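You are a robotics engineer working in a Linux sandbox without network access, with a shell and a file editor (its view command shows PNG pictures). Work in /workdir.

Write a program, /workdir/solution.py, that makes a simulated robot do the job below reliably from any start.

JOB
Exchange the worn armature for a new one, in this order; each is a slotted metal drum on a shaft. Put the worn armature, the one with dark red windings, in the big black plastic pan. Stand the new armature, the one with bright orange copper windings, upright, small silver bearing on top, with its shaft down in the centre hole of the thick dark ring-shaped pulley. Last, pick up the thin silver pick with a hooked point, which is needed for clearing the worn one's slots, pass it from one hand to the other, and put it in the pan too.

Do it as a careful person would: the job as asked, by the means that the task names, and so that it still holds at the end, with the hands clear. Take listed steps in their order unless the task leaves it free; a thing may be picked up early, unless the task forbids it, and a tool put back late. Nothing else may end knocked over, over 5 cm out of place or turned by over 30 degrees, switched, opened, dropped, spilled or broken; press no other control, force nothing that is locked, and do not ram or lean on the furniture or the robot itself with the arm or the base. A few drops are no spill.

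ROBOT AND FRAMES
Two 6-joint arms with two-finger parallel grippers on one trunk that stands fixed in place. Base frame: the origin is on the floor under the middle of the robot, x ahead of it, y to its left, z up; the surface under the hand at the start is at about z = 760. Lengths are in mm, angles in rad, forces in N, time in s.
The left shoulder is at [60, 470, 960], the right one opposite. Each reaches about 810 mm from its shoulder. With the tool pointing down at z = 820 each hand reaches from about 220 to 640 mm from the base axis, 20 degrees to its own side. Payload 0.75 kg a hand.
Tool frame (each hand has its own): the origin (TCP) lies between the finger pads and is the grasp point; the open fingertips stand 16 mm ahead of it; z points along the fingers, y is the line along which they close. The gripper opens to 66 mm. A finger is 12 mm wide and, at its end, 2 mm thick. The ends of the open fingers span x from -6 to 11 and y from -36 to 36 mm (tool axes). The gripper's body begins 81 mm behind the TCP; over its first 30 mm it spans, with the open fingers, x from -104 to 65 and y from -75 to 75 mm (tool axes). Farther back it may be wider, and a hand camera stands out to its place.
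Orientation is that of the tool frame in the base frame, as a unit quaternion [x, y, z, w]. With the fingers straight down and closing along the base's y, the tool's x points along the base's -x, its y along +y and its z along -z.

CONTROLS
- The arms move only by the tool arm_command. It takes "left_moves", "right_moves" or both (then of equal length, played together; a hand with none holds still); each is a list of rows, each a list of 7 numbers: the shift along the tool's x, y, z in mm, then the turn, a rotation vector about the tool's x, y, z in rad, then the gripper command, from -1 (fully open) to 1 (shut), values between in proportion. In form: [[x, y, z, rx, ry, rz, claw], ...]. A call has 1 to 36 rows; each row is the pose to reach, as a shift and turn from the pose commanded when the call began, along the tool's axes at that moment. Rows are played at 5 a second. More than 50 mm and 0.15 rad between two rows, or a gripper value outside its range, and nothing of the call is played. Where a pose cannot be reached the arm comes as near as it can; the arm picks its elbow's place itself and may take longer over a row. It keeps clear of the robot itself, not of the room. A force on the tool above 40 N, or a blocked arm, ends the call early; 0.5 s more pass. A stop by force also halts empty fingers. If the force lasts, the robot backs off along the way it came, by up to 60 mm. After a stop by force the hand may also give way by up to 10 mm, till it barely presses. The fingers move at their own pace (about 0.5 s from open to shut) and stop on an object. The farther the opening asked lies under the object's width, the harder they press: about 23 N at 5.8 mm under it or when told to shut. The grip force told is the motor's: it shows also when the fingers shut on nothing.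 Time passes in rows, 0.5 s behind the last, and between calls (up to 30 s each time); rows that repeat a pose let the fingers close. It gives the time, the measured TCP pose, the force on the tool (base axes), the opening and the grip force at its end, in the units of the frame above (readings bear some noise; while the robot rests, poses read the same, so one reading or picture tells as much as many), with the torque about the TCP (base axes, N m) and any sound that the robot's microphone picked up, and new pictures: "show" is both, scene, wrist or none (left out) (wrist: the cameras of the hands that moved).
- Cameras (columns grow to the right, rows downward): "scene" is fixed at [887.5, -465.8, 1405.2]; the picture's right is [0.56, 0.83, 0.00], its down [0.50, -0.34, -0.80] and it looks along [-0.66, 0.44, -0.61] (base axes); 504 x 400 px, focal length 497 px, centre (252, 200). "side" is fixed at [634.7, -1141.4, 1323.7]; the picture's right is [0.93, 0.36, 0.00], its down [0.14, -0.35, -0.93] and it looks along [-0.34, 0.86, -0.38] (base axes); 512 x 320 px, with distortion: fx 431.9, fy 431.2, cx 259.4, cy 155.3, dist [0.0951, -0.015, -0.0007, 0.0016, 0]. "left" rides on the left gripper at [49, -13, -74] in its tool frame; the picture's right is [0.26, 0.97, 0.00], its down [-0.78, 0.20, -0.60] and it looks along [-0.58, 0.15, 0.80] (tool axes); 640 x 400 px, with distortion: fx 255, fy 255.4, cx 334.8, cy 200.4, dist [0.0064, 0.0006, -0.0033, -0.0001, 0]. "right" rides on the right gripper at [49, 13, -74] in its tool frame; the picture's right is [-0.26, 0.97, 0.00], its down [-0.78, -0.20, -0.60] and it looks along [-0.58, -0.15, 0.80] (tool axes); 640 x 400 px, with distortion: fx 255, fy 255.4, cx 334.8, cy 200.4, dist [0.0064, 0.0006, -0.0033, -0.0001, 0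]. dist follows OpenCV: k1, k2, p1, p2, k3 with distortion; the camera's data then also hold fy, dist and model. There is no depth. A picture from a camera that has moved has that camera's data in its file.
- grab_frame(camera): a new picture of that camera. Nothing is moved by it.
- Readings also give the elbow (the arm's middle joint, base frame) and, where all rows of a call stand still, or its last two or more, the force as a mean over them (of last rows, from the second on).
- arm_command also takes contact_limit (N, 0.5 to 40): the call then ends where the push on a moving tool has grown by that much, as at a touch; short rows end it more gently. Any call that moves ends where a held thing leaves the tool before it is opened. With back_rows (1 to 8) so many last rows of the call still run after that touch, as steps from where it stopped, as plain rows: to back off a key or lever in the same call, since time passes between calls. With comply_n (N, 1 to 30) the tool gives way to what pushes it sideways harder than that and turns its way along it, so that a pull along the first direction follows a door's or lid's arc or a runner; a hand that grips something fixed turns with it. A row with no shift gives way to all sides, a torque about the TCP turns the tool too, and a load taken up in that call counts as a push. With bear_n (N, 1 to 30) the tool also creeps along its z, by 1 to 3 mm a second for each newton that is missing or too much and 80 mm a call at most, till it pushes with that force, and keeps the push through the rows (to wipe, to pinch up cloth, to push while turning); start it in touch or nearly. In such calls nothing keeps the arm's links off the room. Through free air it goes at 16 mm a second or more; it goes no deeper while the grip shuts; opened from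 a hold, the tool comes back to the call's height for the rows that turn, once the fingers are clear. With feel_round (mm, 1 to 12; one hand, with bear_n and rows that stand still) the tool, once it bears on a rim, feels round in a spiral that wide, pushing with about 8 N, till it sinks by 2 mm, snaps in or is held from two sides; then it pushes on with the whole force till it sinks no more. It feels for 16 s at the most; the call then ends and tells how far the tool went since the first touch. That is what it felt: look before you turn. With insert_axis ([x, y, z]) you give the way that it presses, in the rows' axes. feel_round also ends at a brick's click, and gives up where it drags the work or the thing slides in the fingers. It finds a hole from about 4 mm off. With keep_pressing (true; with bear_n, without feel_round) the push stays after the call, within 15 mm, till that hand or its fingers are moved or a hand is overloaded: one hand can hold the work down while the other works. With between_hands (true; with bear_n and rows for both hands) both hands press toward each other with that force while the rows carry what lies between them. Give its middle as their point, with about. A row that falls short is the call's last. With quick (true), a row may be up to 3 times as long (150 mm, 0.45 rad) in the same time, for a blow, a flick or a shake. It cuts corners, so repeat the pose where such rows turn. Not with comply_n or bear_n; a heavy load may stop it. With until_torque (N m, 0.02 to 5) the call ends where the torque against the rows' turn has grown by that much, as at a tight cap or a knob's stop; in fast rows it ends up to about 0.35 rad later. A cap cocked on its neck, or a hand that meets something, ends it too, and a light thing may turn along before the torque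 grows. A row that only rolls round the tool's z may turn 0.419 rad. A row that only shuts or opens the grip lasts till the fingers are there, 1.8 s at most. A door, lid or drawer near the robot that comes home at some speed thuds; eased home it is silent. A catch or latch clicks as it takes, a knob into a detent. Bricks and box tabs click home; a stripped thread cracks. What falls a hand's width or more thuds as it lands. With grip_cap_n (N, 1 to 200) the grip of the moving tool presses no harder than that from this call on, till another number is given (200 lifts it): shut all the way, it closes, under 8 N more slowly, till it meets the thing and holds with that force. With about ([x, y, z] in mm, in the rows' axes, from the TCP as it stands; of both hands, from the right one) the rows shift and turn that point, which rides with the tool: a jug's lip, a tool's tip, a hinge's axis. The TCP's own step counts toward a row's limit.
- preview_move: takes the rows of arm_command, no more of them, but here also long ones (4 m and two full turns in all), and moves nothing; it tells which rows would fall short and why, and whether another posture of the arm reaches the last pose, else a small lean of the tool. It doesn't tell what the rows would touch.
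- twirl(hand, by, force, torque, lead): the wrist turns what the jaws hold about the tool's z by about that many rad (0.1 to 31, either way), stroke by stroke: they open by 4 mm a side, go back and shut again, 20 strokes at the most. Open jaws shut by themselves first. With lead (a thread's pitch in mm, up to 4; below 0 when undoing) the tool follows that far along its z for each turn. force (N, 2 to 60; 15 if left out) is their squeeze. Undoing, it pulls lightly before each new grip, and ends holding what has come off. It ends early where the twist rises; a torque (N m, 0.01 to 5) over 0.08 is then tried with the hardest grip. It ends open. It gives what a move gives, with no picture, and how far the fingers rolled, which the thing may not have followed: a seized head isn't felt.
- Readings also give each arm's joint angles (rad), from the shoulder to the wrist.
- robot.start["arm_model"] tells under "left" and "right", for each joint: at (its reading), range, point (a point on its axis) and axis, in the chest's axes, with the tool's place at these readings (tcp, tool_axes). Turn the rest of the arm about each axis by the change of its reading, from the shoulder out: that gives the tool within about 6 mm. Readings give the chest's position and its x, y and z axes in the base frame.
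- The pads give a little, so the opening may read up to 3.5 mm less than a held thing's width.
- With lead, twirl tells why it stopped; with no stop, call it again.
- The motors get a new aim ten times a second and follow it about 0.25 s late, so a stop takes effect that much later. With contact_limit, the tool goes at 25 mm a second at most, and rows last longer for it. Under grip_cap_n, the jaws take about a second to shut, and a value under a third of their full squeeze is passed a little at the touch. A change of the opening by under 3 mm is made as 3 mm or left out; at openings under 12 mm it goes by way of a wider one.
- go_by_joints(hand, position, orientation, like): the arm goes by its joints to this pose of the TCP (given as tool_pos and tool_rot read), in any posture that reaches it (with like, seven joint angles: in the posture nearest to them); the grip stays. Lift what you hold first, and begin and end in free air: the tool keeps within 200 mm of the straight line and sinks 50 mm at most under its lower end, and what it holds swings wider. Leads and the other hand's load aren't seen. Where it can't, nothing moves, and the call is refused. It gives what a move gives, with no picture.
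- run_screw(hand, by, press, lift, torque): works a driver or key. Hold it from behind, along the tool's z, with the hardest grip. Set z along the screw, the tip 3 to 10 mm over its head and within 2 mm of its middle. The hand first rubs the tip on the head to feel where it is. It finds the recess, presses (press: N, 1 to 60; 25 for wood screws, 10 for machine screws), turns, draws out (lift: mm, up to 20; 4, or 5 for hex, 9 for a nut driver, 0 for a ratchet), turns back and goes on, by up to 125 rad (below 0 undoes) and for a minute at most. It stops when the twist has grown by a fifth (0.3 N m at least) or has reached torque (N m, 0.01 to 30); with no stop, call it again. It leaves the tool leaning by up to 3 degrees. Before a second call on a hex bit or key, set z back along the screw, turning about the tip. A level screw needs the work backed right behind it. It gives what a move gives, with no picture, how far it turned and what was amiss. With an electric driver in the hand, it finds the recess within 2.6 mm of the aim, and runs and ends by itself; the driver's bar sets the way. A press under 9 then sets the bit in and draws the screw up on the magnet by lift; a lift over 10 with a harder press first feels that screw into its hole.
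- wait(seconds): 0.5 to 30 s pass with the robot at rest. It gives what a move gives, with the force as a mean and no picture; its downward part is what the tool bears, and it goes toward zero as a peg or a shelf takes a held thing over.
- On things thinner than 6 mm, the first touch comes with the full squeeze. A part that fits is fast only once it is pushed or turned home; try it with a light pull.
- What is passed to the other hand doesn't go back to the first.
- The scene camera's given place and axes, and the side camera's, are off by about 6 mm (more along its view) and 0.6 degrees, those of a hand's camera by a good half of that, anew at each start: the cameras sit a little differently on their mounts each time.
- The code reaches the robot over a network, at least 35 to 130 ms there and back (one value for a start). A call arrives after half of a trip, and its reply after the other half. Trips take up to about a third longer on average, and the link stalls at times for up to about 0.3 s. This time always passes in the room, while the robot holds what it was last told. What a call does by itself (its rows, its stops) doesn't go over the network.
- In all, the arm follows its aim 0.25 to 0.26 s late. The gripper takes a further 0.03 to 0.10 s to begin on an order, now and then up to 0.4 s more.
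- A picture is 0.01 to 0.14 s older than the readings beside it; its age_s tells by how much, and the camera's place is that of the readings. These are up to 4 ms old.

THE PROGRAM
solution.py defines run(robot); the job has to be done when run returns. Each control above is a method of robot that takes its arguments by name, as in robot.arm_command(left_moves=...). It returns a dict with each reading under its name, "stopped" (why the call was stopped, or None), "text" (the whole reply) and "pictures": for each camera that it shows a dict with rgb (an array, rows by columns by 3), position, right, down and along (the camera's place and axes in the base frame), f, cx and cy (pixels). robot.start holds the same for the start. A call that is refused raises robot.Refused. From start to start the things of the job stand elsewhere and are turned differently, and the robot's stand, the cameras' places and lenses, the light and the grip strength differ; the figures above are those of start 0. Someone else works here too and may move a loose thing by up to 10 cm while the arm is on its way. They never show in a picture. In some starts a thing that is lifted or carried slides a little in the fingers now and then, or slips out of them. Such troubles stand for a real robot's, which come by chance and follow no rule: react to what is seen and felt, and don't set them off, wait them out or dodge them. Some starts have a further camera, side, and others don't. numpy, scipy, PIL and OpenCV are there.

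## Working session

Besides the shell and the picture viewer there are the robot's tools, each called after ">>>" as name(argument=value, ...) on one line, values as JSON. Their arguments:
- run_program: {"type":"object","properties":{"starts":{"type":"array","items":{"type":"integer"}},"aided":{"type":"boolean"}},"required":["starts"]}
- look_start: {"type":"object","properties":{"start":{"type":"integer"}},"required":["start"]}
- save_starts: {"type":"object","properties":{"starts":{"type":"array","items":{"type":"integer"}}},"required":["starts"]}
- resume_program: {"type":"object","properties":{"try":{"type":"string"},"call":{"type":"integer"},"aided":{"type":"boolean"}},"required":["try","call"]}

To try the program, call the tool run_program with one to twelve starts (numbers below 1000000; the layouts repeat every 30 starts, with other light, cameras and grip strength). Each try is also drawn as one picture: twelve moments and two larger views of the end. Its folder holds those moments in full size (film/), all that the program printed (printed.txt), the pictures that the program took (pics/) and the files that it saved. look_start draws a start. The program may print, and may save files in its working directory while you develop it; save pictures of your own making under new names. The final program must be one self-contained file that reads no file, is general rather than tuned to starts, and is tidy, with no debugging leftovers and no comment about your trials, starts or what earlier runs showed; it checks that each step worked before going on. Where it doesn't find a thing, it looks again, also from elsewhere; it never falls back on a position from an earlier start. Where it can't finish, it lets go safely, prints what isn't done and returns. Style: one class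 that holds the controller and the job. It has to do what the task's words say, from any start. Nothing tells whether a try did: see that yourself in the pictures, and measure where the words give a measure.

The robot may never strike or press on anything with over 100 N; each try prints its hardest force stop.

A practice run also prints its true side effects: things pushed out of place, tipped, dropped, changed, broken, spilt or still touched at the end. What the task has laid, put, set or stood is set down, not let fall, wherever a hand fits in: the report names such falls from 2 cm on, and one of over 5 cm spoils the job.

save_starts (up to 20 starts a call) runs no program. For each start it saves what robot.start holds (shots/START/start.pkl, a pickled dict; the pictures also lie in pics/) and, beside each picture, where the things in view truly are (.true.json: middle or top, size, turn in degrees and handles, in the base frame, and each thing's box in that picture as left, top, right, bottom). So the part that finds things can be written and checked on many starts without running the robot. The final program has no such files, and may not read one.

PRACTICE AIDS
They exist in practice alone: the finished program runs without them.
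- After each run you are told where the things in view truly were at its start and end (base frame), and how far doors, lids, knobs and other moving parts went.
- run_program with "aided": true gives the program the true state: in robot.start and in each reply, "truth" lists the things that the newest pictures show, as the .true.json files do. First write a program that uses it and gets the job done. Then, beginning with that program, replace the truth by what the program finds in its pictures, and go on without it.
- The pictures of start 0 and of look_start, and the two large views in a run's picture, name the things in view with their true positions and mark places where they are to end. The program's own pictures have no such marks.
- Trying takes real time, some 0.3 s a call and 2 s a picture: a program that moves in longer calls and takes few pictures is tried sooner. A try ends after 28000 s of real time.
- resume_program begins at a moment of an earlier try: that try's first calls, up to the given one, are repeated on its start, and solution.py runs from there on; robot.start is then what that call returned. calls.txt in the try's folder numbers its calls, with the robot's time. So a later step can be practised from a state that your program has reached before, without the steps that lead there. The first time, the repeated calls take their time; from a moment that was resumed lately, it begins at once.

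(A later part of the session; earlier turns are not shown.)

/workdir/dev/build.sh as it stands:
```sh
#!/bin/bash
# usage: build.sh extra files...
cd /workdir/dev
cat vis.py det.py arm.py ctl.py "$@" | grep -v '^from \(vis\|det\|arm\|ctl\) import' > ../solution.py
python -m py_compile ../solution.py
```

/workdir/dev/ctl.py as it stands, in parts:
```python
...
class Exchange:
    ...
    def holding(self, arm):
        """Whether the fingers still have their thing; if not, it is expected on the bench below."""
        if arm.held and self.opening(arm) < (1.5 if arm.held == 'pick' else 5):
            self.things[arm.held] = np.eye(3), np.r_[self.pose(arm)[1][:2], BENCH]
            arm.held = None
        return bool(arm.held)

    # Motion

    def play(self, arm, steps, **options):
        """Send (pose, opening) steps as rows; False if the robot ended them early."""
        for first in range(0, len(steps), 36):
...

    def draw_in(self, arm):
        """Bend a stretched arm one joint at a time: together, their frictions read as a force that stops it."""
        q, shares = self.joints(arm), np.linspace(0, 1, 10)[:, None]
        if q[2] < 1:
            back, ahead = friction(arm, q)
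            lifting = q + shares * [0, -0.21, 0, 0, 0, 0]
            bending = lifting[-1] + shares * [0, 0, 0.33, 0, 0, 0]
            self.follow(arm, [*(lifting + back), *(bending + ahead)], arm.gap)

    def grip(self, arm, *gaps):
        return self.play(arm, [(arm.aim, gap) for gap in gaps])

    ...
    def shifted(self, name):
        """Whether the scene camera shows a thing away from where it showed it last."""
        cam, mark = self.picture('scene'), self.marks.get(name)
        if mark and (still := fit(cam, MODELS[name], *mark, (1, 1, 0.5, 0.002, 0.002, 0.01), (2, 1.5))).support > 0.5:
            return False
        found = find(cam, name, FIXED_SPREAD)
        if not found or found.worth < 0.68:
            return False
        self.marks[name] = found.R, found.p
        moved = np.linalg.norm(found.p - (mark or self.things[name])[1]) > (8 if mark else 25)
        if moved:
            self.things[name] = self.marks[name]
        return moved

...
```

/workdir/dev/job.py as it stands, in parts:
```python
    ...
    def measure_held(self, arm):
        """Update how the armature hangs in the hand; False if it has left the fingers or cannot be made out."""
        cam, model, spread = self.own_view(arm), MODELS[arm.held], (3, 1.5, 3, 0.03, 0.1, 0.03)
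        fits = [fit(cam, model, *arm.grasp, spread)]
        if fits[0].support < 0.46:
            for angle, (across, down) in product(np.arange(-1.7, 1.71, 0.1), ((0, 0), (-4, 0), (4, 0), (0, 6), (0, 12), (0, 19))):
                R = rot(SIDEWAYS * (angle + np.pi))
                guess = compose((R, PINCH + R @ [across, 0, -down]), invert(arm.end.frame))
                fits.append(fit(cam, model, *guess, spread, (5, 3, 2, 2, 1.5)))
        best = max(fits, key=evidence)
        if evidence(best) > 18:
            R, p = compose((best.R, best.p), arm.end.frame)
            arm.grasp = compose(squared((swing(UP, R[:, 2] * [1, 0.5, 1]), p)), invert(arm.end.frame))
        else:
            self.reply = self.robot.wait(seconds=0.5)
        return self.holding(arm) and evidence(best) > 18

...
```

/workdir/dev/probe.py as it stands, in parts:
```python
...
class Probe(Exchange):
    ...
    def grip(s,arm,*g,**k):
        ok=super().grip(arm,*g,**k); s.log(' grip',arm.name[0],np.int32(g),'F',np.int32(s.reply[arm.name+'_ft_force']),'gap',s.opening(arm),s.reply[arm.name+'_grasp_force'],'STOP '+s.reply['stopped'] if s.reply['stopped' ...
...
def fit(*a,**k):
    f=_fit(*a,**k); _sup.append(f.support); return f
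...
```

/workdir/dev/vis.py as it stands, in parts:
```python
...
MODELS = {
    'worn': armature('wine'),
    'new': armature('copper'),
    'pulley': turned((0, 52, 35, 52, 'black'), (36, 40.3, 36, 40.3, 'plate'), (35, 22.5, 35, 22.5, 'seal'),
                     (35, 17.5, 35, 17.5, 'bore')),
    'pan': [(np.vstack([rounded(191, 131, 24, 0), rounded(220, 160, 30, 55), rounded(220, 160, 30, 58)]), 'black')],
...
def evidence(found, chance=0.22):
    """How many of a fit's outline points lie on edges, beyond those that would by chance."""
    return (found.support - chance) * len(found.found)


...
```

```bash
cd /workdir/dev; cp ctl.py old1/ctl_015.py; cp job.py old1/job_015.py
python - <<'E'
import re
s=open('ctl.py').read()
a=s.index("    def draw_in(self, arm):"); b=s.index("    def grip(self, arm, *gaps):")
s=s[:a]+s[b:]
s=s.replace("""                return bool(arm.held)
            self.draw_in(arm)
            if not self.holding(arm):
                break
        return False
""","""                return bool(arm.held)
        return False
""")
s=s.replace("if mark and (still := fit(cam, MODELS[name], *mark, (1, 1, 0.5, 0.002, 0.002, 0.01), (2, 1.5))).support > 0.5:","if mark and fit(cam, MODELS[name], *mark, (1, 1, 0.5, 0.002, 0.002, 0.01), (2, 1.5)).support > 0.5:")
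open('ctl.py','w').write(s)
s=open('job.py').read()
s=s.replace("        if fits[0].support < 0.46:\n","        if fits[0].support < 0.46 or evidence(fits[0]) < 70:\n")
open('job.py','w').write(s)
E
grep -h "HELD" ../runs/01[04]*/trace.txt | head -5; ./build.sh job.py probe.py; ls ../runs
```

```text
[32 t51] HELD#11 True neck [ 3.2 -0.1 12.4] pitch 17 roll -0.1 c [499.9 -81.6 834.6] tilt 1 s0.49>0.49 true [486 -78 834] tilt 1 yaw -1.0
[35 t57] HELD#12 True neck [ 3.3  0.  12.2] pitch 17 roll -0.0 c [ 361.9 -262.2  899.5] tilt 16 s0.57>0.57 true [ 350 -260  899] tilt 16 yaw 1.0
[70 t113] HELD#24 True neck [ 3.7 -0.1 13.7] pitch 11 roll 0.3 c [374.3 291.4 844.7] tilt 0 s0.61>0.61 true [369 288 844] tilt 1 yaw 104.0
[73 t119] HELD#25 True neck [ 3.8 -0.2 13.5] pitch 11 roll 0.2 c [473.1  57.2 870.7] tilt 1 s0.57>0.57 true [466  53 869] tilt 1 yaw 88.0
[77 t123] HELD#26 True neck [ 3.9 -0.2 13.3] pitch 11 roll 0.2 c [475.7  57.1 867.6] tilt 0 s0.55>0.55 true [468  53 866] tilt 1 yaw 89.0
003_start0
004_start4
005_start1
005_start14
005_start3
005_start4
005_start7
006_start3
007_start3
008_start3
009_start0
009_start1
009_start2
009_start4
009_start5
009_start6
009_start7
009_start8
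010_start10
010_start11
010_start12
010_start13
010_start9
011_start14
011_start15
011_start16
011_start17
011_start18
011_start19
012_start17
013_start17
014_start14
014_start17
014_start18
014_start20
014_start21
014_start22
014_start23
014_start26
```

>>> run_program(starts=[24,25,27,28,29,12,14,15,16,17,19,22], aided=true)

```text
start 24: the program ran to its end; ended at 259 s after 140 calls; force stops 0; side effects: none; picture: runs/015_start24/film.png
truly, at the start (base frame, mm): armature middle [403.0, -87.0, 815.0], turned 90.0 degrees; drain pan middle [349.0, -284.0, 789.0], turned 10.0 degrees; new armature middle [420.0, 209.0, 815.0], turned -96.0 degrees; pulley bore top [420.0, 50.0, 763.0], turned -90.0 degrees; hook pick middle [289.0, -73.0, 764.0], turned -167.0 degrees; armature bearing middle [403.0, -87.0, 859.0], turned to -0.0 degrees (shut 0.0, open 360.0); scorched slot wedge middle [392.0, -120.0, 829.0], turned 90.0 degrees; scorched slot wedge middle [423.0, -115.0, 829.0], turned 90.0 degrees; slot wedge middle [403.0, -122.0, 814.0], turned 90.0 degrees; slot wedge middle [414.0, -120.0, 814.0], turned 90.0 degrees; new armature bearing middle [420.0, 209.0, 859.0], turned to 0.0 degrees (shut 0.0, open 360.0); pulley middle [420.0, 50.0, 778.0], turned -90.0 degrees; pulley bearing middle [420.0, 50.0, 781.0], turned to -0.0 degrees (shut 0.0, open 360.0); screwdriver middle [670.0, -201.0, 778.0], turned 17.0 degrees; compressor shaft middle [576.0, 204.0, 878.0], turned to -0.0 degrees (shut 0.0, open 360.0); long nose pliers handle middle [682.0, -228.0, 770.0], turned to 0.0 degrees (shut 0.0, open 32.0)
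truly, at the end (base frame, mm): armature middle [320.0, -287.0, 801.0], turned 67.0 degrees; drain pan middle [350.0, -284.0, 789.0], turned 10.0 degrees; new armature middle [421.0, 48.0, 818.0], turned -16.0 degrees; pulley bore top [420.0, 50.0, 763.0], turned -90.0 degrees; hook pick middle [408.0, -269.0, 772.0], turned -90.0 degrees; slot wedge middle [333.0, -313.0, 820.0], turned 67.0 degrees; scorched slot wedge middle [309.0, -320.0, 813.0], turned 67.0 degrees; slot wedge middle [338.0, -305.0, 825.0], turned 67.0 degrees; slot wedge middle [327.0, -319.0, 813.0], turned 67.0 degrees; slot wedge middle [341.0, -295.0, 828.0], turned 67.0 degrees; armature bearing middle [285.0, -284.0, 827.0], turned to -2.0 degrees (shut 0.0, open 360.0); scorched slot wedge middle [292.0, -309.0, 790.0], turned 67.0 degrees; slot wedge middle [334.0, -258.0, 813.0], turned 67.0 degrees; slot wedge middle [328.0, -254.0, 805.0], turned 67.0 degrees; compressor shaft middle [576.0, 204.0, 878.0], turned to -0.0 degrees (shut 0.0, open 360.0); compressor middle [580.0, 211.0, 820.0], turned -90.0 degrees
truly, parts that move: armature bearing turns from 0 (shut) to 360 (open) degrees: -0 at the start, -2 to -0 on the way, -2 at the end; new armature bearing turns from 0 (shut) to 360 (open) degrees: 0 at the start, -7.1 to 0 on the way, -7.1 at the end; pulley bearing turns from 0 (shut) to 360 (open) degrees: -0 at the start, -0 to -0 on the way, 0 at the end; compressor shaft turns from 0 (shut) to 360 (open) degrees: -0 at the start, -0 to -0 on the way, -0 at the end; long nose pliers handle turns from 0 (shut) to 32 (open) degrees: 0 at the start, 0 to 0 on the way, 0 at the end
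Done.

start 25: the program ran to its end; ended at 220 s after 118 calls; force stops 0; side effects: none; picture: runs/015_start25/film.png
truly, at the start (base frame, mm): armature middle [436.0, -72.0, 815.0], turned -73.0 degrees; drain pan middle [337.0, -262.0, 789.0], turned 102.0 degrees; new armature middle [362.0, 274.0, 815.0], turned 146.0 degrees; pulley bore top [470.0, 50.0, 763.0], turned -90.0 degrees; hook pick middle [292.0, 49.0, 764.0], turned 0.0 degrees; armature bearing middle [436.0, -72.0, 859.0], turned to -0.0 degrees (shut 0.0, open 360.0); scorched slot wedge middle [409.0, -51.0, 829.0], turned -73.0 degrees; new armature bearing middle [362.0, 274.0, 859.0], turned to -0.0 degrees (shut 0.0, open 360.0); pulley middle [470.0, 50.0, 778.0], turned -90.0 degrees; pulley bearing middle [470.0, 50.0, 781.0], turned to -0.0 degrees (shut 0.0, open 360.0); compressor shaft middle [626.0, 204.0, 878.0], turned to -0.0 degrees (shut 0.0, open 360.0); socket wrench middle [584.0, 100.0, 768.0], turned 4.0 degrees; extension bar middle [664.0, -56.0, 770.0], turned -164.0 degrees; screwdriver middle [720.0, -201.0, 778.0], turned 17.0 degrees
truly, at the end (base frame, mm): armature middle [328.0, -238.0, 801.0], turned -43.0 degrees; drain pan middle [338.0, -264.0, 789.0], turned 102.0 degrees; new armature middle [471.0, 49.0, 818.0], turned 161.0 degrees; hook pick middle [348.0, -323.0, 768.0], turned 15.0 degrees; slot wedge middle [328.0, -260.0, 827.0], turned -43.0 degrees; slot wedge middle [318.0, -257.0, 827.0], turned -43.0 degrees; slot wedge middle [339.0, -260.0, 825.0], turned -43.0 degrees; slot wedge middle [308.0, -253.0, 825.0], turned -43.0 degrees; armature bearing middle [335.0, -203.0, 827.0], turned to 0.0 degrees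 (shut 0.0, open 360.0); slot wedge middle [355.0, -230.0, 781.0], turned -43.0 degrees; compressor shaft middle [626.0, 204.0, 878.0], turned to -0.0 degrees (shut 0.0, open 360.0); compressor middle [630.0, 211.0, 820.0], turned -90.0 degrees; new armature bearing middle [471.0, 49.0, 862.0], turned to 0.0 degrees (shut 0.0, open 360.0)
truly, parts that move: armature bearing turns from 0 (shut) to 360 (open) degrees: -0 at the start, -0 to -0 on the way, 0 at the end; new armature bearing turns from 0 (shut) to 360 (open) degrees: -0 at the start, -0 to -0 on the way, 0 at the end; pulley bearing turns from 0 (shut) to 360 (open) degrees: -0 at the start, -0 to -0 on the way, -0 at the end; compressor shaft turns from 0 (shut) to 360 (open) degrees: -0 at the start, -0 to -0 on the way, -0 at the end; long nose pliers handle turns from 0 (shut) to 32 (open) degrees: 0 at the start, 0 to 0 on the way, 0 at the end
Done.

start 27: the program ran to its end; ended at 222 s after 116 calls; force stops 0; side effects: none; picture: runs/015_start27/film.png
truly, at the start (base frame, mm): armature middle [462.0, -15.0, 815.0], turned -66.0 degrees; drain pan middle [356.0, -277.0, 789.0], turned 30.0 degrees; new armature middle [343.0, 302.0, 815.0], turned -128.0 degrees; pulley bore top [420.0, 100.0, 763.0], turned -90.0 degrees; hook pick middle [267.0, -29.0, 764.0], turned 112.0 degrees; armature bearing middle [462.0, -15.0, 859.0], turned to -0.0 degrees (shut 0.0, open 360.0); new armature bearing middle [343.0, 302.0, 859.0], turned to -0.0 degrees (shut 0.0, open 360.0); pulley middle [420.0, 100.0, 778.0], turned -90.0 degrees; pulley bearing middle [420.0, 100.0, 781.0], turned to -0.0 degrees (shut 0.0, open 360.0); compressor shaft middle [576.0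, 254.0, 878.0], turned to -0.0 degrees (shut 0.0, open 360.0); socket wrench middle [534.0, 150.0, 768.0], turned 4.0 degrees; compressor middle [580.0, 261.0, 820.0], turned -90.0 degrees; extension bar middle [614.0, -6.0, 770.0], turned -164.0 degrees; screwdriver middle [670.0, -151.0, 778.0], turned 17.0 degrees; deep socket middle [642.0, -45.0, 773.0], turned -129.0 degrees; cold chisel middle [629.0, 183.0, 770.0], turned 1.0 degrees
truly, at the end (base frame, mm): armature middle [371.0, -263.0, 801.0], turned -71.0 degrees; drain pan middle [356.0, -277.0, 789.0], turned 30.0 degrees; new armature middle [418.0, 102.0, 818.0], turned -146.0 degrees; pulley bore top [420.0, 100.0, 763.0], turned -90.0 degrees; hook pick middle [301.0, -298.0, 772.0], turned 107.0 degrees; slot wedge middle [363.0, -284.0, 827.0], turned -71.0 degrees; slot wedge middle [372.0, -289.0, 823.0], turned -71.0 degrees; slot wedge middle [355.0, -277.0, 828.0], turned -71.0 degrees; slot wedge middle [349.0, -269.0, 827.0], turned -71.0 degrees; armature bearing middle [397.0, -238.0, 828.0], turned to -0.0 degrees (shut 0.0, open 360.0); scorched slot wedge middle [356.0, -230.0, 809.0], turned -71.0 degrees; scorched slot wedge middle [378.0, -229.0, 787.0], turned -71.0 degrees; compressor shaft middle [576.0, 254.0, 878.0], turned to -0.0 degrees (shut 0.0, open 360.0); compressor middle [580.0, 261.0, 820.0], turned -90.0 degrees; new armature bearing middle [418.0, 102.0, 862.0], turned to 0.3 degrees (shut 0.0, open 360.0); pulley middle [420.0, 100.0, 778.0], turned -90.0 degrees
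truly, parts that move: armature bearing turns from 0 (shut) to 360 (open) degrees: -0 at the start, -0 to -0 on the way, -0 at the end; new armature bearing turns from 0 (shut) to 360 (open) degrees: -0 at the start, -0 to 0.3 on the way, 0.3 at the end; pulley bearing turns from 0 (shut) to 360 (open) degrees: -0 at the start, -0 to -0 on the way, 0 at the end; compressor shaft turns from 0 (shut) to 360 (open) degrees: -0 at the start, -0 to -0 on the way, -0 at the end; long nose pliers handle turns from 0 (shut) to 32 (open) degrees: 0 at the start, 0 to 0 on the way, 0 at the end; puller tip slides from -50 (shut) to 20 (open) mm: -0 at the start, -0 to -0 on the way, -0 at the end
Done.

start 28: the program ran to its end; ended at 227 s after 128 calls; force stops 0; side effects: none; picture: runs/015_start28/film.png
truly, at the start (base frame, mm): armature middle [433.0, -61.0, 815.0], turned -83.0 degrees; drain pan middle [369.0, -245.0, 789.0], turned 73.0 degrees; new armature middle [385.0, 322.0, 815.0], turned -53.0 degrees; pulley bore top [470.0, 50.0, 763.0], turned -90.0 degrees; hook pick middle [323.0, 189.0, 764.0], turned 156.0 degrees; new armature bearing middle [385.0, 322.0, 859.0], turned to -0.0 degrees (shut 0.0, open 360.0); armature bearing middle [433.0, -61.0, 859.0], turned to -0.0 degrees (shut 0.0, open 360.0); scorched slot wedge middle [409.0, -36.0, 829.0], turned -83.0 degrees; slot wedge middle [403.0, -45.0, 814.0], turned -83.0 degrees; scorched slot wedge middle [439.0, -27.0, 829.0], turned -83.0 degrees; slot wedge middle [418.0, -30.0, 814.0], turned -83.0 degrees; slot wedge middle [429.0, -27.0, 814.0], turned -83.0 degrees; pulley middle [470.0, 50.0, 778.0], turned -90.0 degrees; compressor shaft middle [626.0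, 204.0, 878.0], turned to -0.0 degrees (shut 0.0, open 360.0); pulley bearing middle [470.0, 50.0, 781.0], turned to -0.0 degrees (shut 0.0, open 360.0); compressor middle [630.0, 211.0, 820.0], turned -90.0 degrees
truly, at the end (base frame, mm): armature middle [382.0, -224.0, 801.0], turned -69.0 degrees; drain pan middle [370.0, -245.0, 789.0], turned 73.0 degrees; new armature middle [470.0, 50.0, 818.0], turned -45.0 degrees; hook pick middle [347.0, -294.0, 772.0], turned 150.0 degrees; slot wedge middle [377.0, -248.0, 825.0], turned -69.0 degrees; slot wedge middle [385.0, -253.0, 820.0], turned -69.0 degrees; slot wedge middle [369.0, -241.0, 828.0], turned -69.0 degrees; slot wedge middle [362.0, -232.0, 828.0], turned -69.0 degrees; armature bearing middle [410.0, -202.0, 827.0], turned to -2.1 degrees (shut 0.0, open 360.0); scorched slot wedge middle [368.0, -192.0, 813.0], turned -69.0 degrees; slot wedge middle [363.0, -195.0, 796.0], turned -69.0 degrees; slot wedge middle [370.0, -194.0, 788.0], turned -69.0 degrees; scorched slot wedge middle [388.0, -189.0, 790.0], turned -69.0 degrees; compressor shaft middle [626.0, 204.0, 878.0], turned to -0.0 degrees (shut 0.0, open 360.0); compressor middle [630.0, 211.0, 820.0], turned -90.0 degrees
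truly, parts that move: new armature bearing turns from 0 (shut) to 360 (open) degrees: -0 at the start, -0 to -0 on the way, -0 at the end; armature bearing turns from 0 (shut) to 360 (open) degrees: -0 at the start, -2.1 to -0 on the way, -2.1 at the end; compressor shaft turns from 0 (shut) to 360 (open) degrees: -0 at the start, -0 to -0 on the way, -0 at the end; pulley bearing turns from 0 (shut) to 360 (open) degrees: -0 at the start, -0 to -0 on the way, 0 at the end; long nose pliers handle turns from 0 (shut) to 32 (open) degrees: 0 at the start, 0 to 0 on the way, 0 at the end
Done.

start 29: the program ran to its end; ended at 266 s after 138 calls; force stops 0; side effects: none; picture: runs/015_start29/film.png
truly, at the start (base frame, mm): armature middle [445.0, -27.0, 815.0], turned 172.0 degrees; drain pan middle [329.0, -294.0, 789.0], turned -55.0 degrees; new armature middle [358.0, 375.0, 815.0], turned 5.0 degrees; pulley bore top [420.0, 100.0, 763.0], turned -90.0 degrees; hook pick middle [315.0, 102.0, 764.0], turned -100.0 degrees; armature bearing middle [445.0, -27.0, 859.0], turned to -0.0 degrees (shut 0.0, open 360.0); slot wedge middle [420.0, -3.0, 814.0], turned 172.0 degrees; scorched slot wedge middle [476.0, -42.0, 829.0], turned 172.0 degrees; slot wedge middle [429.0, 3.0, 814.0], turned 172.0 degrees; slot wedge middle [439.0, 7.0, 814.0], turned 172.0 degrees; new armature bearing middle [358.0, 375.0, 859.0], turned to -0.0 degrees (shut 0.0, open 360.0); compressor shaft middle [576.0, 254.0, 878.0], turned to -0.0 degrees (shut 0.0, open 360.0); pulley middle [420.0, 100.0, 778.0], turned -90.0 degrees; pulley bearing middle [420.0, 100.0, 781.0], turned to -0.0 degrees (shut 0.0, open 360.0); compressor middle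 [580.0, 261.0, 820.0], turned -90.0 degrees; socket wrench middle [534.0, 150.0, 768.0], turned 4.0 degrees
truly, at the end (base frame, mm): armature middle [306.0, -267.0, 801.0], turned -156.0 degrees; drain pan middle [329.0, -294.0, 789.0], turned -55.0 degrees; new armature middle [419.0, 101.0, 818.0], turned 178.0 degrees; hook pick middle [357.0, -324.0, 768.0], turned 45.0 degrees; slot wedge middle [304.0, -289.0, 828.0], turned -156.0 degrees; slot wedge middle [315.0, -287.0, 828.0], turned -156.0 degrees; slot wedge middle [324.0, -284.0, 825.0], turned -156.0 degrees; armature bearing middle [302.0, -232.0, 827.0], turned to -0.1 degrees (shut 0.0, open 360.0); scorched slot wedge middle [338.0, -248.0, 805.0], turned -156.0 degrees; compressor shaft middle [576.0, 254.0, 878.0], turned to -0.0 degrees (shut 0.0, open 360.0); compressor middle [580.0, 261.0, 820.0], turned -90.0 degrees; new armature bearing middle [419.0, 101.0, 862.0], turned to 0.8 degrees (shut 0.0, open 360.0); pulley middle [420.0, 100.0, 778.0], turned -90.0 degrees; pulley bearing middle [420.0, 100.0, 781.0], turned to 0.0 degrees (shut 0.0, open 360.0); socket wrench middle [534.0, 150.0, 768.0], turned 4.0 degrees
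truly, parts that move: armature bearing turns from 0 (shut) to 360 (open) degrees: -0 at the start, -0.1 to -0 on the way, -0.1 at the end; new armature bearing turns from 0 (shut) to 360 (open) degrees: -0 at the start, -0 to 0.8 on the way, 0.8 at the end; compressor shaft turns from 0 (shut) to 360 (open) degrees: -0 at the start, -0 to -0 on the way, -0 at the end; pulley bearing turns from 0 (shut) to 360 (open) degrees: -0 at the start, -0 to -0 on the way, 0 at the end; long nose pliers handle turns from 0 (shut) to 32 (open) degrees: 0 at the start, 0 to 0 on the way, 0 at the end
Done.

start 12: the program ran to its end; ended at 244 s after 133 calls; force stops 0; side effects: none; picture: runs/015_start12/film.png
truly, at the start (base frame, mm): armature middle [451.0, -177.0, 815.0], turned -169.0 degrees; drain pan middle [424.0, -385.0, 789.0], turned 8.0 degrees; new armature middle [305.0, 43.0, 815.0], turned 121.0 degrees; pulley bore top [470.0, -50.0, 763.0], turned -90.0 degrees; hook pick middle [332.0, -90.0, 764.0], turned -147.0 degrees; new armature bearing middle [305.0, 43.0, 859.0], turned to -0.0 degrees (shut 0.0, open 360.0); armature bearing middle [451.0, -177.0, 859.0], turned to -0.0 degrees (shut 0.0, open 360.0); pulley middle [470.0, -50.0, 778.0], turned -90.0 degrees; pulley bearing middle [470.0, -50.0, 781.0], turned to -0.0 degrees (shut 0.0, open 360.0); compressor shaft middle [626.0, 104.0, 878.0], turned to -0.0 degrees (shut 0.0, open 360.0); socket wrench middle [584.0, 0.0, 768.0], turned 4.0 degrees; compressor middle [630.0, 111.0, 820.0], turned -90.0 degrees
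truly, at the end (base frame, mm): armature middle [391.0, -384.0, 801.0], turned -176.0 degrees; drain pan middle [425.0, -385.0, 789.0], turned 8.0 degrees; new armature middle [467.0, -47.0, 818.0], turned -166.0 degrees; pulley bore top [470.0, -50.0, 763.0], turned -90.0 degrees; hook pick middle [470.0, -367.0, 772.0], turned -90.0 degrees; armature bearing middle [365.0, -409.0, 827.0], turned to 0.1 degrees (shut 0.0, open 360.0); scorched slot wedge middle [393.0, -374.0, 836.0], turned -176.0 degrees; scorched slot wedge middle [410.0, -399.0, 829.0], turned -176.0 degrees; slot wedge middle [393.0, -359.0, 825.0], turned -176.0 degrees; slot wedge middle [384.0, -356.0, 820.0], turned -176.0 degrees; slot wedge middle [376.0, -355.0, 813.0], turned -176.0 degrees; slot wedge middle [370.0, -357.0, 805.0], turned -176.0 degrees; screwdriver middle [720.0, -301.0, 778.0], turned 17.0 degrees; new armature bearing middle [467.0, -47.0, 862.0], turned to -0.7 degrees (shut 0.0, open 360.0)
truly, parts that move: new armature bearing turns from 0 (shut) to 360 (open) degrees: -0 at the start, -0.7 to -0 on the way, -0.7 at the end; armature bearing turns from 0 (shut) to 360 (open) degrees: -0 at the start, -0 to 0.1 on the way, 0.1 at the end; pulley bearing turns from 0 (shut) to 360 (open) degrees: -0 at the start, -0 to -0 on the way, 0 at the end; compressor shaft turns from 0 (shut) to 360 (open) degrees: -0 at the start, -0 to -0 on the way, -0 at the end; long nose pliers handle turns from 0 (shut) to 32 (open) degrees: 0 at the start, 0 to 0 on the way, 0 at the end; puller tip slides from -50 (shut) to 20 (open) mm: -0 at the start, -0 to -0 on the way, -0 at the end
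Done.

start 14: the program ran to its end; ended at 211 s after 119 calls; force stops 0; side effects: none; picture: runs/015_start14/film.png
truly, at the start (base frame, mm): armature middle [320.0, -9.0, 815.0], turned 175.0 degrees; drain pan middle [340.0, -237.0, 789.0], turned -100.0 degrees; new armature middle [317.0, 284.0, 815.0], turned 37.0 degrees; pulley bore top [420.0, 100.0, 763.0], turned -90.0 degrees; hook pick middle [253.0, 73.0, 764.0], turned -85.0 degrees; armature bearing middle [320.0, -9.0, 859.0], turned to -0.0 degrees (shut 0.0, open 360.0); scorched slot wedge middle [352.0, -22.0, 829.0], turned 175.0 degrees; slot wedge middle [307.0, -41.0, 814.0], turned 175.0 degrees; slot wedge middle [298.0, -35.0, 814.0], turned 175.0 degrees; scorched slot wedge middle [349.0, 9.0, 829.0], turned 175.0 degrees; slot wedge middle [323.0, 25.0, 814.0], turned 175.0 degrees; new armature bearing middle [317.0, 284.0, 859.0], turned to 0.0 degrees (shut 0.0, open 360.0); pulley middle [420.0, 100.0, 778.0], turned -90.0 degrees; pulley bearing middle [420.0, 100.0, 781.0], turned to -0.0 degrees (shut 0.0, open 360.0); compressor shaft middle [576.0, 254.0, 878.0], turned to -0.0 degrees (shut 0.0, open 360.0); extension bar middle [614.0, -6.0, 770.0], turned -164.0 degrees
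truly, at the end (base frame, mm): armature middle [346.0, -206.0, 801.0], turned 157.0 degrees; drain pan middle [340.0, -237.0, 789.0], turned -100.0 degrees; new armature middle [419.0, 101.0, 818.0], turned 29.0 degrees; pulley bore top [420.0, 100.0, 763.0], turned -90.0 degrees; hook pick middle [319.0, -293.0, 768.0], turned 5.0 degrees; slot wedge middle [341.0, -227.0, 828.0], turned 157.0 degrees; slot wedge middle [351.0, -230.0, 825.0], turned 157.0 degrees; slot wedge middle [331.0, -222.0, 828.0], turned 157.0 degrees; slot wedge middle [360.0, -231.0, 820.0], turned 157.0 degrees; slot wedge middle [323.0, -215.0, 825.0], turned 157.0 degrees; scorched slot wedge middle [380.0, -215.0, 813.0], turned 157.0 degrees; armature bearing middle [363.0, -174.0, 827.0], turned to 0.0 degrees (shut 0.0, open 360.0); scorched slot wedge middle [380.0, -195.0, 790.0], turned 157.0 degrees; slot wedge middle [323.0, -183.0, 788.0], turned 157.0 degrees; compressor shaft middle [576.0, 254.0, 878.0], turned to -0.0 degrees (shut 0.0, open 360.0); compressor middle [580.0, 261.0, 820.0], turned -90.0 degrees
truly, parts that move: armature bearing turns from 0 (shut) to 360 (open) degrees: -0 at the start, -0 to -0 on the way, 0 at the end; new armature bearing turns from 0 (shut) to 360 (open) degrees: 0 at the start, 0 to 0 on the way, 0 at the end; pulley bearing turns from 0 (shut) to 360 (open) degrees: -0 at the start, -0 to -0 on the way, -0 at the end; compressor shaft turns from 0 (shut) to 360 (open) degrees: -0 at the start, -0 to -0 on the way, -0 at the end; long nose pliers handle turns from 0 (shut) to 32 (open) degrees: 0 at the start, 0 to 0 on the way, 0 at the end
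Done.

start 15: the program ran to its end; ended at 231 s after 121 calls; force stops 0; side effects: none; picture: runs/015_start15/film.png
truly, at the start (base frame, mm): armature middle [346.0, -116.0, 815.0], turned -27.0 degrees; drain pan middle [322.0, -325.0, 789.0], turned 46.0 degrees; new armature middle [390.0, 263.0, 815.0], turned 169.0 degrees; pulley bore top [420.0, 0.0, 763.0], turned -90.0 degrees; hook pick middle [273.0, 85.0, 764.0], turned -80.0 degrees; armature bearing middle [346.0, -116.0, 859.0], turned to -0.0 degrees (shut 0.0, open 360.0); scorched slot wedge middle [312.0, -122.0, 829.0], turned -27.0 degrees; scorched slot wedge middle [322.0, -92.0, 829.0], turned -27.0 degrees; new armature bearing middle [390.0, 263.0, 859.0], turned to -0.0 degrees (shut 0.0, open 360.0); slot wedge middle [330.0, -85.0, 814.0], turned -27.0 degrees; pulley middle [420.0, 0.0, 778.0], turned -90.0 degrees; pulley bearing middle [420.0, 0.0, 781.0], turned to -0.0 degrees (shut 0.0, open 360.0); compressor shaft middle [576.0, 154.0, 878.0], turned to -0.0 degrees (shut 0.0, open 360.0); socket wrench middle [534.0, 50.0, 768.0], turned 4.0 degrees; compressor middle [580.0, 161.0, 820.0], turned -90.0 degrees; cold chisel middle [629.0, 83.0, 770.0], turned 1.0 degrees
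truly, at the end (base frame, mm): armature middle [344.0, -313.0, 801.0], turned -21.0 degrees; drain pan middle [323.0, -324.0, 789.0], turned 46.0 degrees; new armature middle [421.0, 0.0, 818.0], turned 178.0 degrees; hook pick middle [278.0, -366.0, 768.0], turned -46.0 degrees; slot wedge middle [336.0, -333.0, 828.0], turned -21.0 degrees; slot wedge middle [345.0, -338.0, 825.0], turned -21.0 degrees; slot wedge middle [327.0, -326.0, 828.0], turned -21.0 degrees; scorched slot wedge middle [328.0, -309.0, 834.0], turned -21.0 degrees; armature bearing middle [366.0, -285.0, 827.0], turned to -11.9 degrees (shut 0.0, open 360.0); scorched slot wedge middle [323.0, -286.0, 814.0], turned -21.0 degrees; slot wedge middle [319.0, -290.0, 796.0], turned -21.0 degrees; slot wedge middle [325.0, -287.0, 788.0], turned -21.0 degrees; compressor shaft middle [576.0, 154.0, 878.0], turned to -0.0 degrees (shut 0.0, open 360.0); screwdriver middle [670.0, -251.0, 778.0], turned 17.0 degrees; compressor middle [580.0, 161.0, 820.0], turned -90.0 degrees
truly, parts that move: armature bearing turns from 0 (shut) to 360 (open) degrees: -0 at the start, -11.9 to 0.1 on the way, -11.9 at the end; new armature bearing turns from 0 (shut) to 360 (open) degrees: -0 at the start, -0 to -0 on the way, -0 at the end; pulley bearing turns from 0 (shut) to 360 (open) degrees: -0 at the start, -0 to -0 on the way, 0 at the end; compressor shaft turns from 0 (shut) to 360 (open) degrees: -0 at the start, -0 to -0 on the way, -0 at the end; long nose pliers handle turns from 0 (shut) to 32 (open) degrees: 0 at the start, 0 to 0 on the way, 0 at the end
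Done.

start 16: the program ran to its end; ended at 234 s after 129 calls; force stops 0; side effects: none; picture: runs/015_start16/film.png
truly, at the start (base frame, mm): armature middle [473.0, -97.0, 815.0], turned -83.0 degrees; drain pan middle [414.0, -271.0, 789.0], turned 1.0 degrees; new armature middle [408.0, 276.0, 815.0], turned -86.0 degrees; pulley bore top [470.0, 50.0, 763.0], turned -90.0 degrees; hook pick middle [388.0, 37.0, 764.0], turned -100.0 degrees; new armature bearing middle [408.0, 276.0, 859.0], turned to -0.0 degrees (shut 0.0, open 360.0); armature bearing middle [473.0, -97.0, 859.0], turned to -0.0 degrees (shut 0.0, open 360.0); pulley middle [470.0, 50.0, 778.0], turned -90.0 degrees; scorched slot wedge middle [450.0, -72.0, 829.0], turned -83.0 degrees; pulley bearing middle [470.0, 50.0, 781.0], turned to -0.0 degrees (shut 0.0, open 360.0); slot wedge middle [443.0, -80.0, 814.0], turned -83.0 degrees; compressor shaft middle [626.0, 204.0, 878.0], turned to -0.0 degrees (shut 0.0, open 360.0); socket wrench middle [584.0, 100.0, 768.0], turned 4.0 degrees; compressor middle [630.0, 211.0, 820.0], turned -90.0 degrees; cold chisel middle [679.0, 134.0, 770.0], turned 1.0 degrees
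truly, at the end (base frame, mm): armature middle [440.0, -273.0, 801.0], turned -84.0 degrees; drain pan middle [414.0, -271.0, 789.0], turned 1.0 degrees; new armature middle [469.0, 51.0, 818.0], turned -130.0 degrees; hook pick middle [355.0, -277.0, 768.0], turned 94.0 degrees; slot wedge middle [419.0, -276.0, 828.0], turned -84.0 degrees; slot wedge middle [417.0, -256.0, 820.0], turned -84.0 degrees; slot wedge middle [419.0, -248.0, 813.0], turned -84.0 degrees; armature bearing middle [473.0, -259.0, 827.0], turned to -4.3 degrees (shut 0.0, open 360.0); scorched slot wedge middle [434.0, -238.0, 813.0], turned -84.0 degrees; slot wedge middle [429.0, -241.0, 796.0], turned -84.0 degrees; scorched slot wedge middle [454.0, -240.0, 790.0], turned -84.0 degrees; compressor shaft middle [626.0, 204.0, 878.0], turned to -0.0 degrees (shut 0.0, open 360.0)
truly, parts that move: new armature bearing turns from 0 (shut) to 360 (open) degrees: -0 at the start, -0 to -0 on the way, -0 at the end; armature bearing turns from 0 (shut) to 360 (open) degrees: -0 at the start, -4.3 to -0 on the way, -4.3 at the end; pulley bearing turns from 0 (shut) to 360 (open) degrees: -0 at the start, -0 to -0 on the way, -0 at the end; compressor shaft turns from 0 (shut) to 360 (open) degrees: -0 at the start, -0 to -0 on the way, -0 at the end; long nose pliers handle turns from 0 (shut) to 32 (open) degrees: 0 at the start, 0 to 0 on the way, 0 at the end
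Done.

start 17: the program ran to its end; ended at 224 s after 121 calls; force stops 0; side effects: none; picture: runs/015_start17/film.png
truly, at the start (base frame, mm): armature middle [423.0, -33.0, 815.0], turned -174.0 degrees; drain pan middle [360.0, -277.0, 789.0], turned 143.0 degrees; new armature middle [271.0, 190.0, 815.0], turned -12.0 degrees; pulley bore top [420.0, 100.0, 763.0], turned -90.0 degrees; hook pick middle [317.0, 5.0, 764.0], turned -62.0 degrees; new armature bearing middle [271.0, 190.0, 859.0], turned to -0.0 degrees (shut 0.0, open 360.0); armature bearing middle [423.0, -33.0, 859.0], turned to -0.0 degrees (shut 0.0, open 360.0); slot wedge middle [393.0, -16.0, 814.0], turned -174.0 degrees; pulley middle [420.0, 100.0, 778.0], turned -90.0 degrees; slot wedge middle [400.0, -8.0, 814.0], turned -174.0 degrees; pulley bearing middle [420.0, 100.0, 781.0], turned to -0.0 degrees (shut 0.0, open 360.0); compressor shaft middle [576.0, 254.0, 878.0], turned to -0.0 degrees (shut 0.0, open 360.0); socket wrench middle [534.0, 150.0, 768.0], turned 4.0 degrees; compressor middle [580.0, 261.0, 820.0], turned -90.0 degrees; cold chisel middle [629.0, 184.0, 770.0], turned 1.0 degrees; screwdriver middle [670.0, -151.0, 778.0], turned 17.0 degrees
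truly, at the end (base frame, mm): armature middle [380.0, -284.0, 801.0], turned 112.0 degrees; drain pan middle [360.0, -277.0, 789.0], turned 143.0 degrees; new armature middle [417.0, 102.0, 818.0], turned -5.0 degrees; hook pick middle [311.0, -237.0, 768.0], turned 45.0 degrees; slot wedge middle [367.0, -310.0, 820.0], turned 112.0 degrees; slot wedge middle [363.0, -301.0, 825.0], turned 112.0 degrees; slot wedge middle [360.0, -291.0, 828.0], turned 112.0 degrees; slot wedge middle [359.0, -281.0, 828.0], turned 112.0 degrees; scorched slot wedge middle [398.0, -317.0, 805.0], turned 112.0 degrees; armature bearing middle [416.0, -281.0, 827.0], turned to -0.0 degrees (shut 0.0, open 360.0); scorched slot wedge middle [411.0, -297.0, 784.0], turned 112.0 degrees; slot wedge middle [380.0, -250.0, 796.0], turned 112.0 degrees; compressor shaft middle [576.0, 254.0, 878.0], turned to -0.0 degrees (shut 0.0, open 360.0); compressor middle [580.0, 261.0, 820.0], turned -90.0 degrees; new armature bearing middle [417.0, 102.0, 862.0], turned to 0.0 degrees (shut 0.0, open 360.0); pulley middle [420.0, 100.0, 778.0], turned -90.0 degrees
truly, parts that move: new armature bearing turns from 0 (shut) to 360 (open) degrees: -0 at the start, -0 to -0 on the way, 0 at the end; armature bearing turns from 0 (shut) to 360 (open) degrees: -0 at the start, -0 to -0 on the way, -0 at the end; pulley bearing turns from 0 (shut) to 360 (open) degrees: -0 at the start, -0 to -0 on the way, -0 at the end; compressor shaft turns from 0 (shut) to 360 (open) degrees: -0 at the start, -0 to -0 on the way, -0 at the end; long nose pliers handle turns from 0 (shut) to 32 (open) degrees: 0 at the start, 0 to 0 on the way, 0 at the end
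Done.

start 19: the program ran to its end; ended at 267 s after 143 calls; force stops 0; side effects: none; picture: runs/015_start19/film.png
truly, at the start (base frame, mm): armature middle [399.0, -72.0, 815.0], turned 4.0 degrees; drain pan middle [395.0, -332.0, 789.0], turned 2.0 degrees; new armature middle [393.0, 308.0, 815.0], turned -45.0 degrees; pulley bore top [470.0, 50.0, 763.0], turned -90.0 degrees; hook pick middle [321.0, -38.0, 764.0], turned -72.0 degrees; armature bearing middle [399.0, -72.0, 859.0], turned to -0.0 degrees (shut 0.0, open 360.0); scorched slot wedge middle [372.0, -94.0, 829.0], turned 4.0 degrees; slot wedge middle [391.0, -106.0, 814.0], turned 4.0 degrees; slot wedge middle [381.0, -101.0, 814.0], turned 4.0 degrees; scorched slot wedge middle [366.0, -64.0, 829.0], turned 4.0 degrees; slot wedge middle [370.0, -54.0, 814.0], turned 4.0 degrees; slot wedge middle [377.0, -46.0, 814.0], turned 4.0 degrees; slot wedge middle [386.0, -40.0, 814.0], turned 4.0 degrees; new armature bearing middle [393.0, 308.0, 859.0], turned to 0.0 degrees (shut 0.0, open 360.0); pulley middle [470.0, 50.0, 778.0], turned -90.0 degrees; pulley bearing middle [470.0, 50.0, 781.0], turned to -0.0 degrees (shut 0.0, open 360.0)
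truly, at the end (base frame, mm): armature middle [411.0, -329.0, 801.0], turned -37.0 degrees; drain pan middle [395.0, -332.0, 789.0], turned 2.0 degrees; new armature middle [469.0, 53.0, 818.0], turned -122.0 degrees; hook pick middle [334.0, -329.0, 768.0], turned 91.0 degrees; slot wedge middle [391.0, -337.0, 828.0], turned -37.0 degrees; scorched slot wedge middle [396.0, -321.0, 834.0], turned -37.0 degrees; scorched slot wedge middle [398.0, -297.0, 814.0], turned -37.0 degrees; armature bearing middle [440.0, -308.0, 827.0], turned to 0.0 degrees (shut 0.0, open 360.0); compressor shaft middle [626.0, 204.0, 878.0], turned to -0.0 degrees (shut 0.0, open 360.0); compressor middle [630.0, 211.0, 820.0], turned -90.0 degrees; new armature bearing middle [469.0, 53.0, 862.0], turned to -0.0 degrees (shut 0.0, open 360.0)
truly, parts that move: armature bearing turns from 0 (shut) to 360 (open) degrees: -0 at the start, -0 to -0 on the way, 0 at the end; new armature bearing turns from 0 (shut) to 360 (open) degrees: 0 at the start, 0 to 0 on the way, -0 at the end; pulley bearing turns from 0 (shut) to 360 (open) degrees: -0 at the start, -0 to -0 on the way, 0 at the end; compressor shaft turns from 0 (shut) to 360 (open) degrees: -0 at the start, -0 to -0 on the way, -0 at the end; long nose pliers handle turns from 0 (shut) to 32 (open) degrees: 0 at the start, 0 to 0 on the way, 0 at the end
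Done.

start 22: the program ran to its end; ended at 235 s after 128 calls; force stops 0; side effects: none; picture: runs/015_start22/film.png
truly, at the start (base frame, mm): armature middle [423.0, -95.0, 815.0], turned -83.0 degrees; drain pan middle [433.0, -303.0, 789.0], turned -66.0 degrees; new armature middle [348.0, 270.0, 815.0], turned -144.0 degrees; pulley bore top [470.0, 50.0, 763.0], turned -90.0 degrees; hook pick middle [367.0, 39.0, 764.0], turned -73.0 degrees; armature bearing middle [423.0, -95.0, 859.0], turned to -0.0 degrees (shut 0.0, open 360.0); new armature bearing middle [348.0, 270.0, 859.0], turned to 0.0 degrees (shut 0.0, open 360.0); scorched slot wedge middle [399.0, -70.0, 829.0], turned -83.0 degrees; slot wedge middle [393.0, -79.0, 814.0], turned -83.0 degrees; scorched slot wedge middle [429.0, -61.0, 829.0], turned -83.0 degrees; slot wedge middle [408.0, -64.0, 814.0], turned -83.0 degrees; slot wedge middle [418.0, -61.0, 814.0], turned -83.0 degrees; pulley middle [470.0, 50.0, 778.0], turned -90.0 degrees; pulley bearing middle [470.0, 50.0, 781.0], turned to -0.0 degrees (shut 0.0, open 360.0); compressor shaft middle [626.0, 204.0, 878.0], turned to -0.0 degrees (shut 0.0, open 360.0); socket wrench middle [584.0, 100.0, 768.0], turned 4.0 degrees
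truly, at the end (base frame, mm): armature middle [387.0, -280.0, 801.0], turned -84.0 degrees; drain pan middle [433.0, -303.0, 789.0], turned -66.0 degrees; new armature middle [469.0, 52.0, 818.0], turned -125.0 degrees; hook pick middle [438.0, -343.0, 768.0], turned -91.0 degrees; slot wedge middle [379.0, -304.0, 825.0], turned -84.0 degrees; slot wedge middle [369.0, -303.0, 820.0], turned -84.0 degrees; slot wedge middle [362.0, -300.0, 813.0], turned -84.0 degrees; armature bearing middle [374.0, -247.0, 827.0], turned to 0.0 degrees (shut 0.0, open 360.0); scorched slot wedge middle [362.0, -258.0, 785.0], turned -84.0 degrees; compressor shaft middle [626.0, 204.0, 878.0], turned to -0.0 degrees (shut 0.0, open 360.0); compressor middle [630.0, 211.0, 820.0], turned -90.0 degrees; new armature bearing middle [469.0, 52.0, 862.0], turned to -0.1 degrees (shut 0.0, open 360.0)
truly, parts that move: armature bearing turns from 0 (shut) to 360 (open) degrees: -0 at the start, -0 to -0 on the way, 0 at the end; new armature bearing turns from 0 (shut) to 360 (open) degrees: 0 at the start, -0.1 to 0 on the way, -0.1 at the end; pulley bearing turns from 0 (shut) to 360 (open) degrees: -0 at the start, -0 to -0 on the way, 0 at the end; compressor shaft turns from 0 (shut) to 360 (open) degrees: -0 at the start, -0 to -0 on the way, -0 at the end; long nose pliers handle turns from 0 (shut) to 32 (open) degrees: 0 at the start, 0 to 0 on the way, 0 at the end; puller tip slides from -50 (shut) to 20 (open) mm: -0 at the start, -0 to -0 on the way, -0 at the end
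Done.
```

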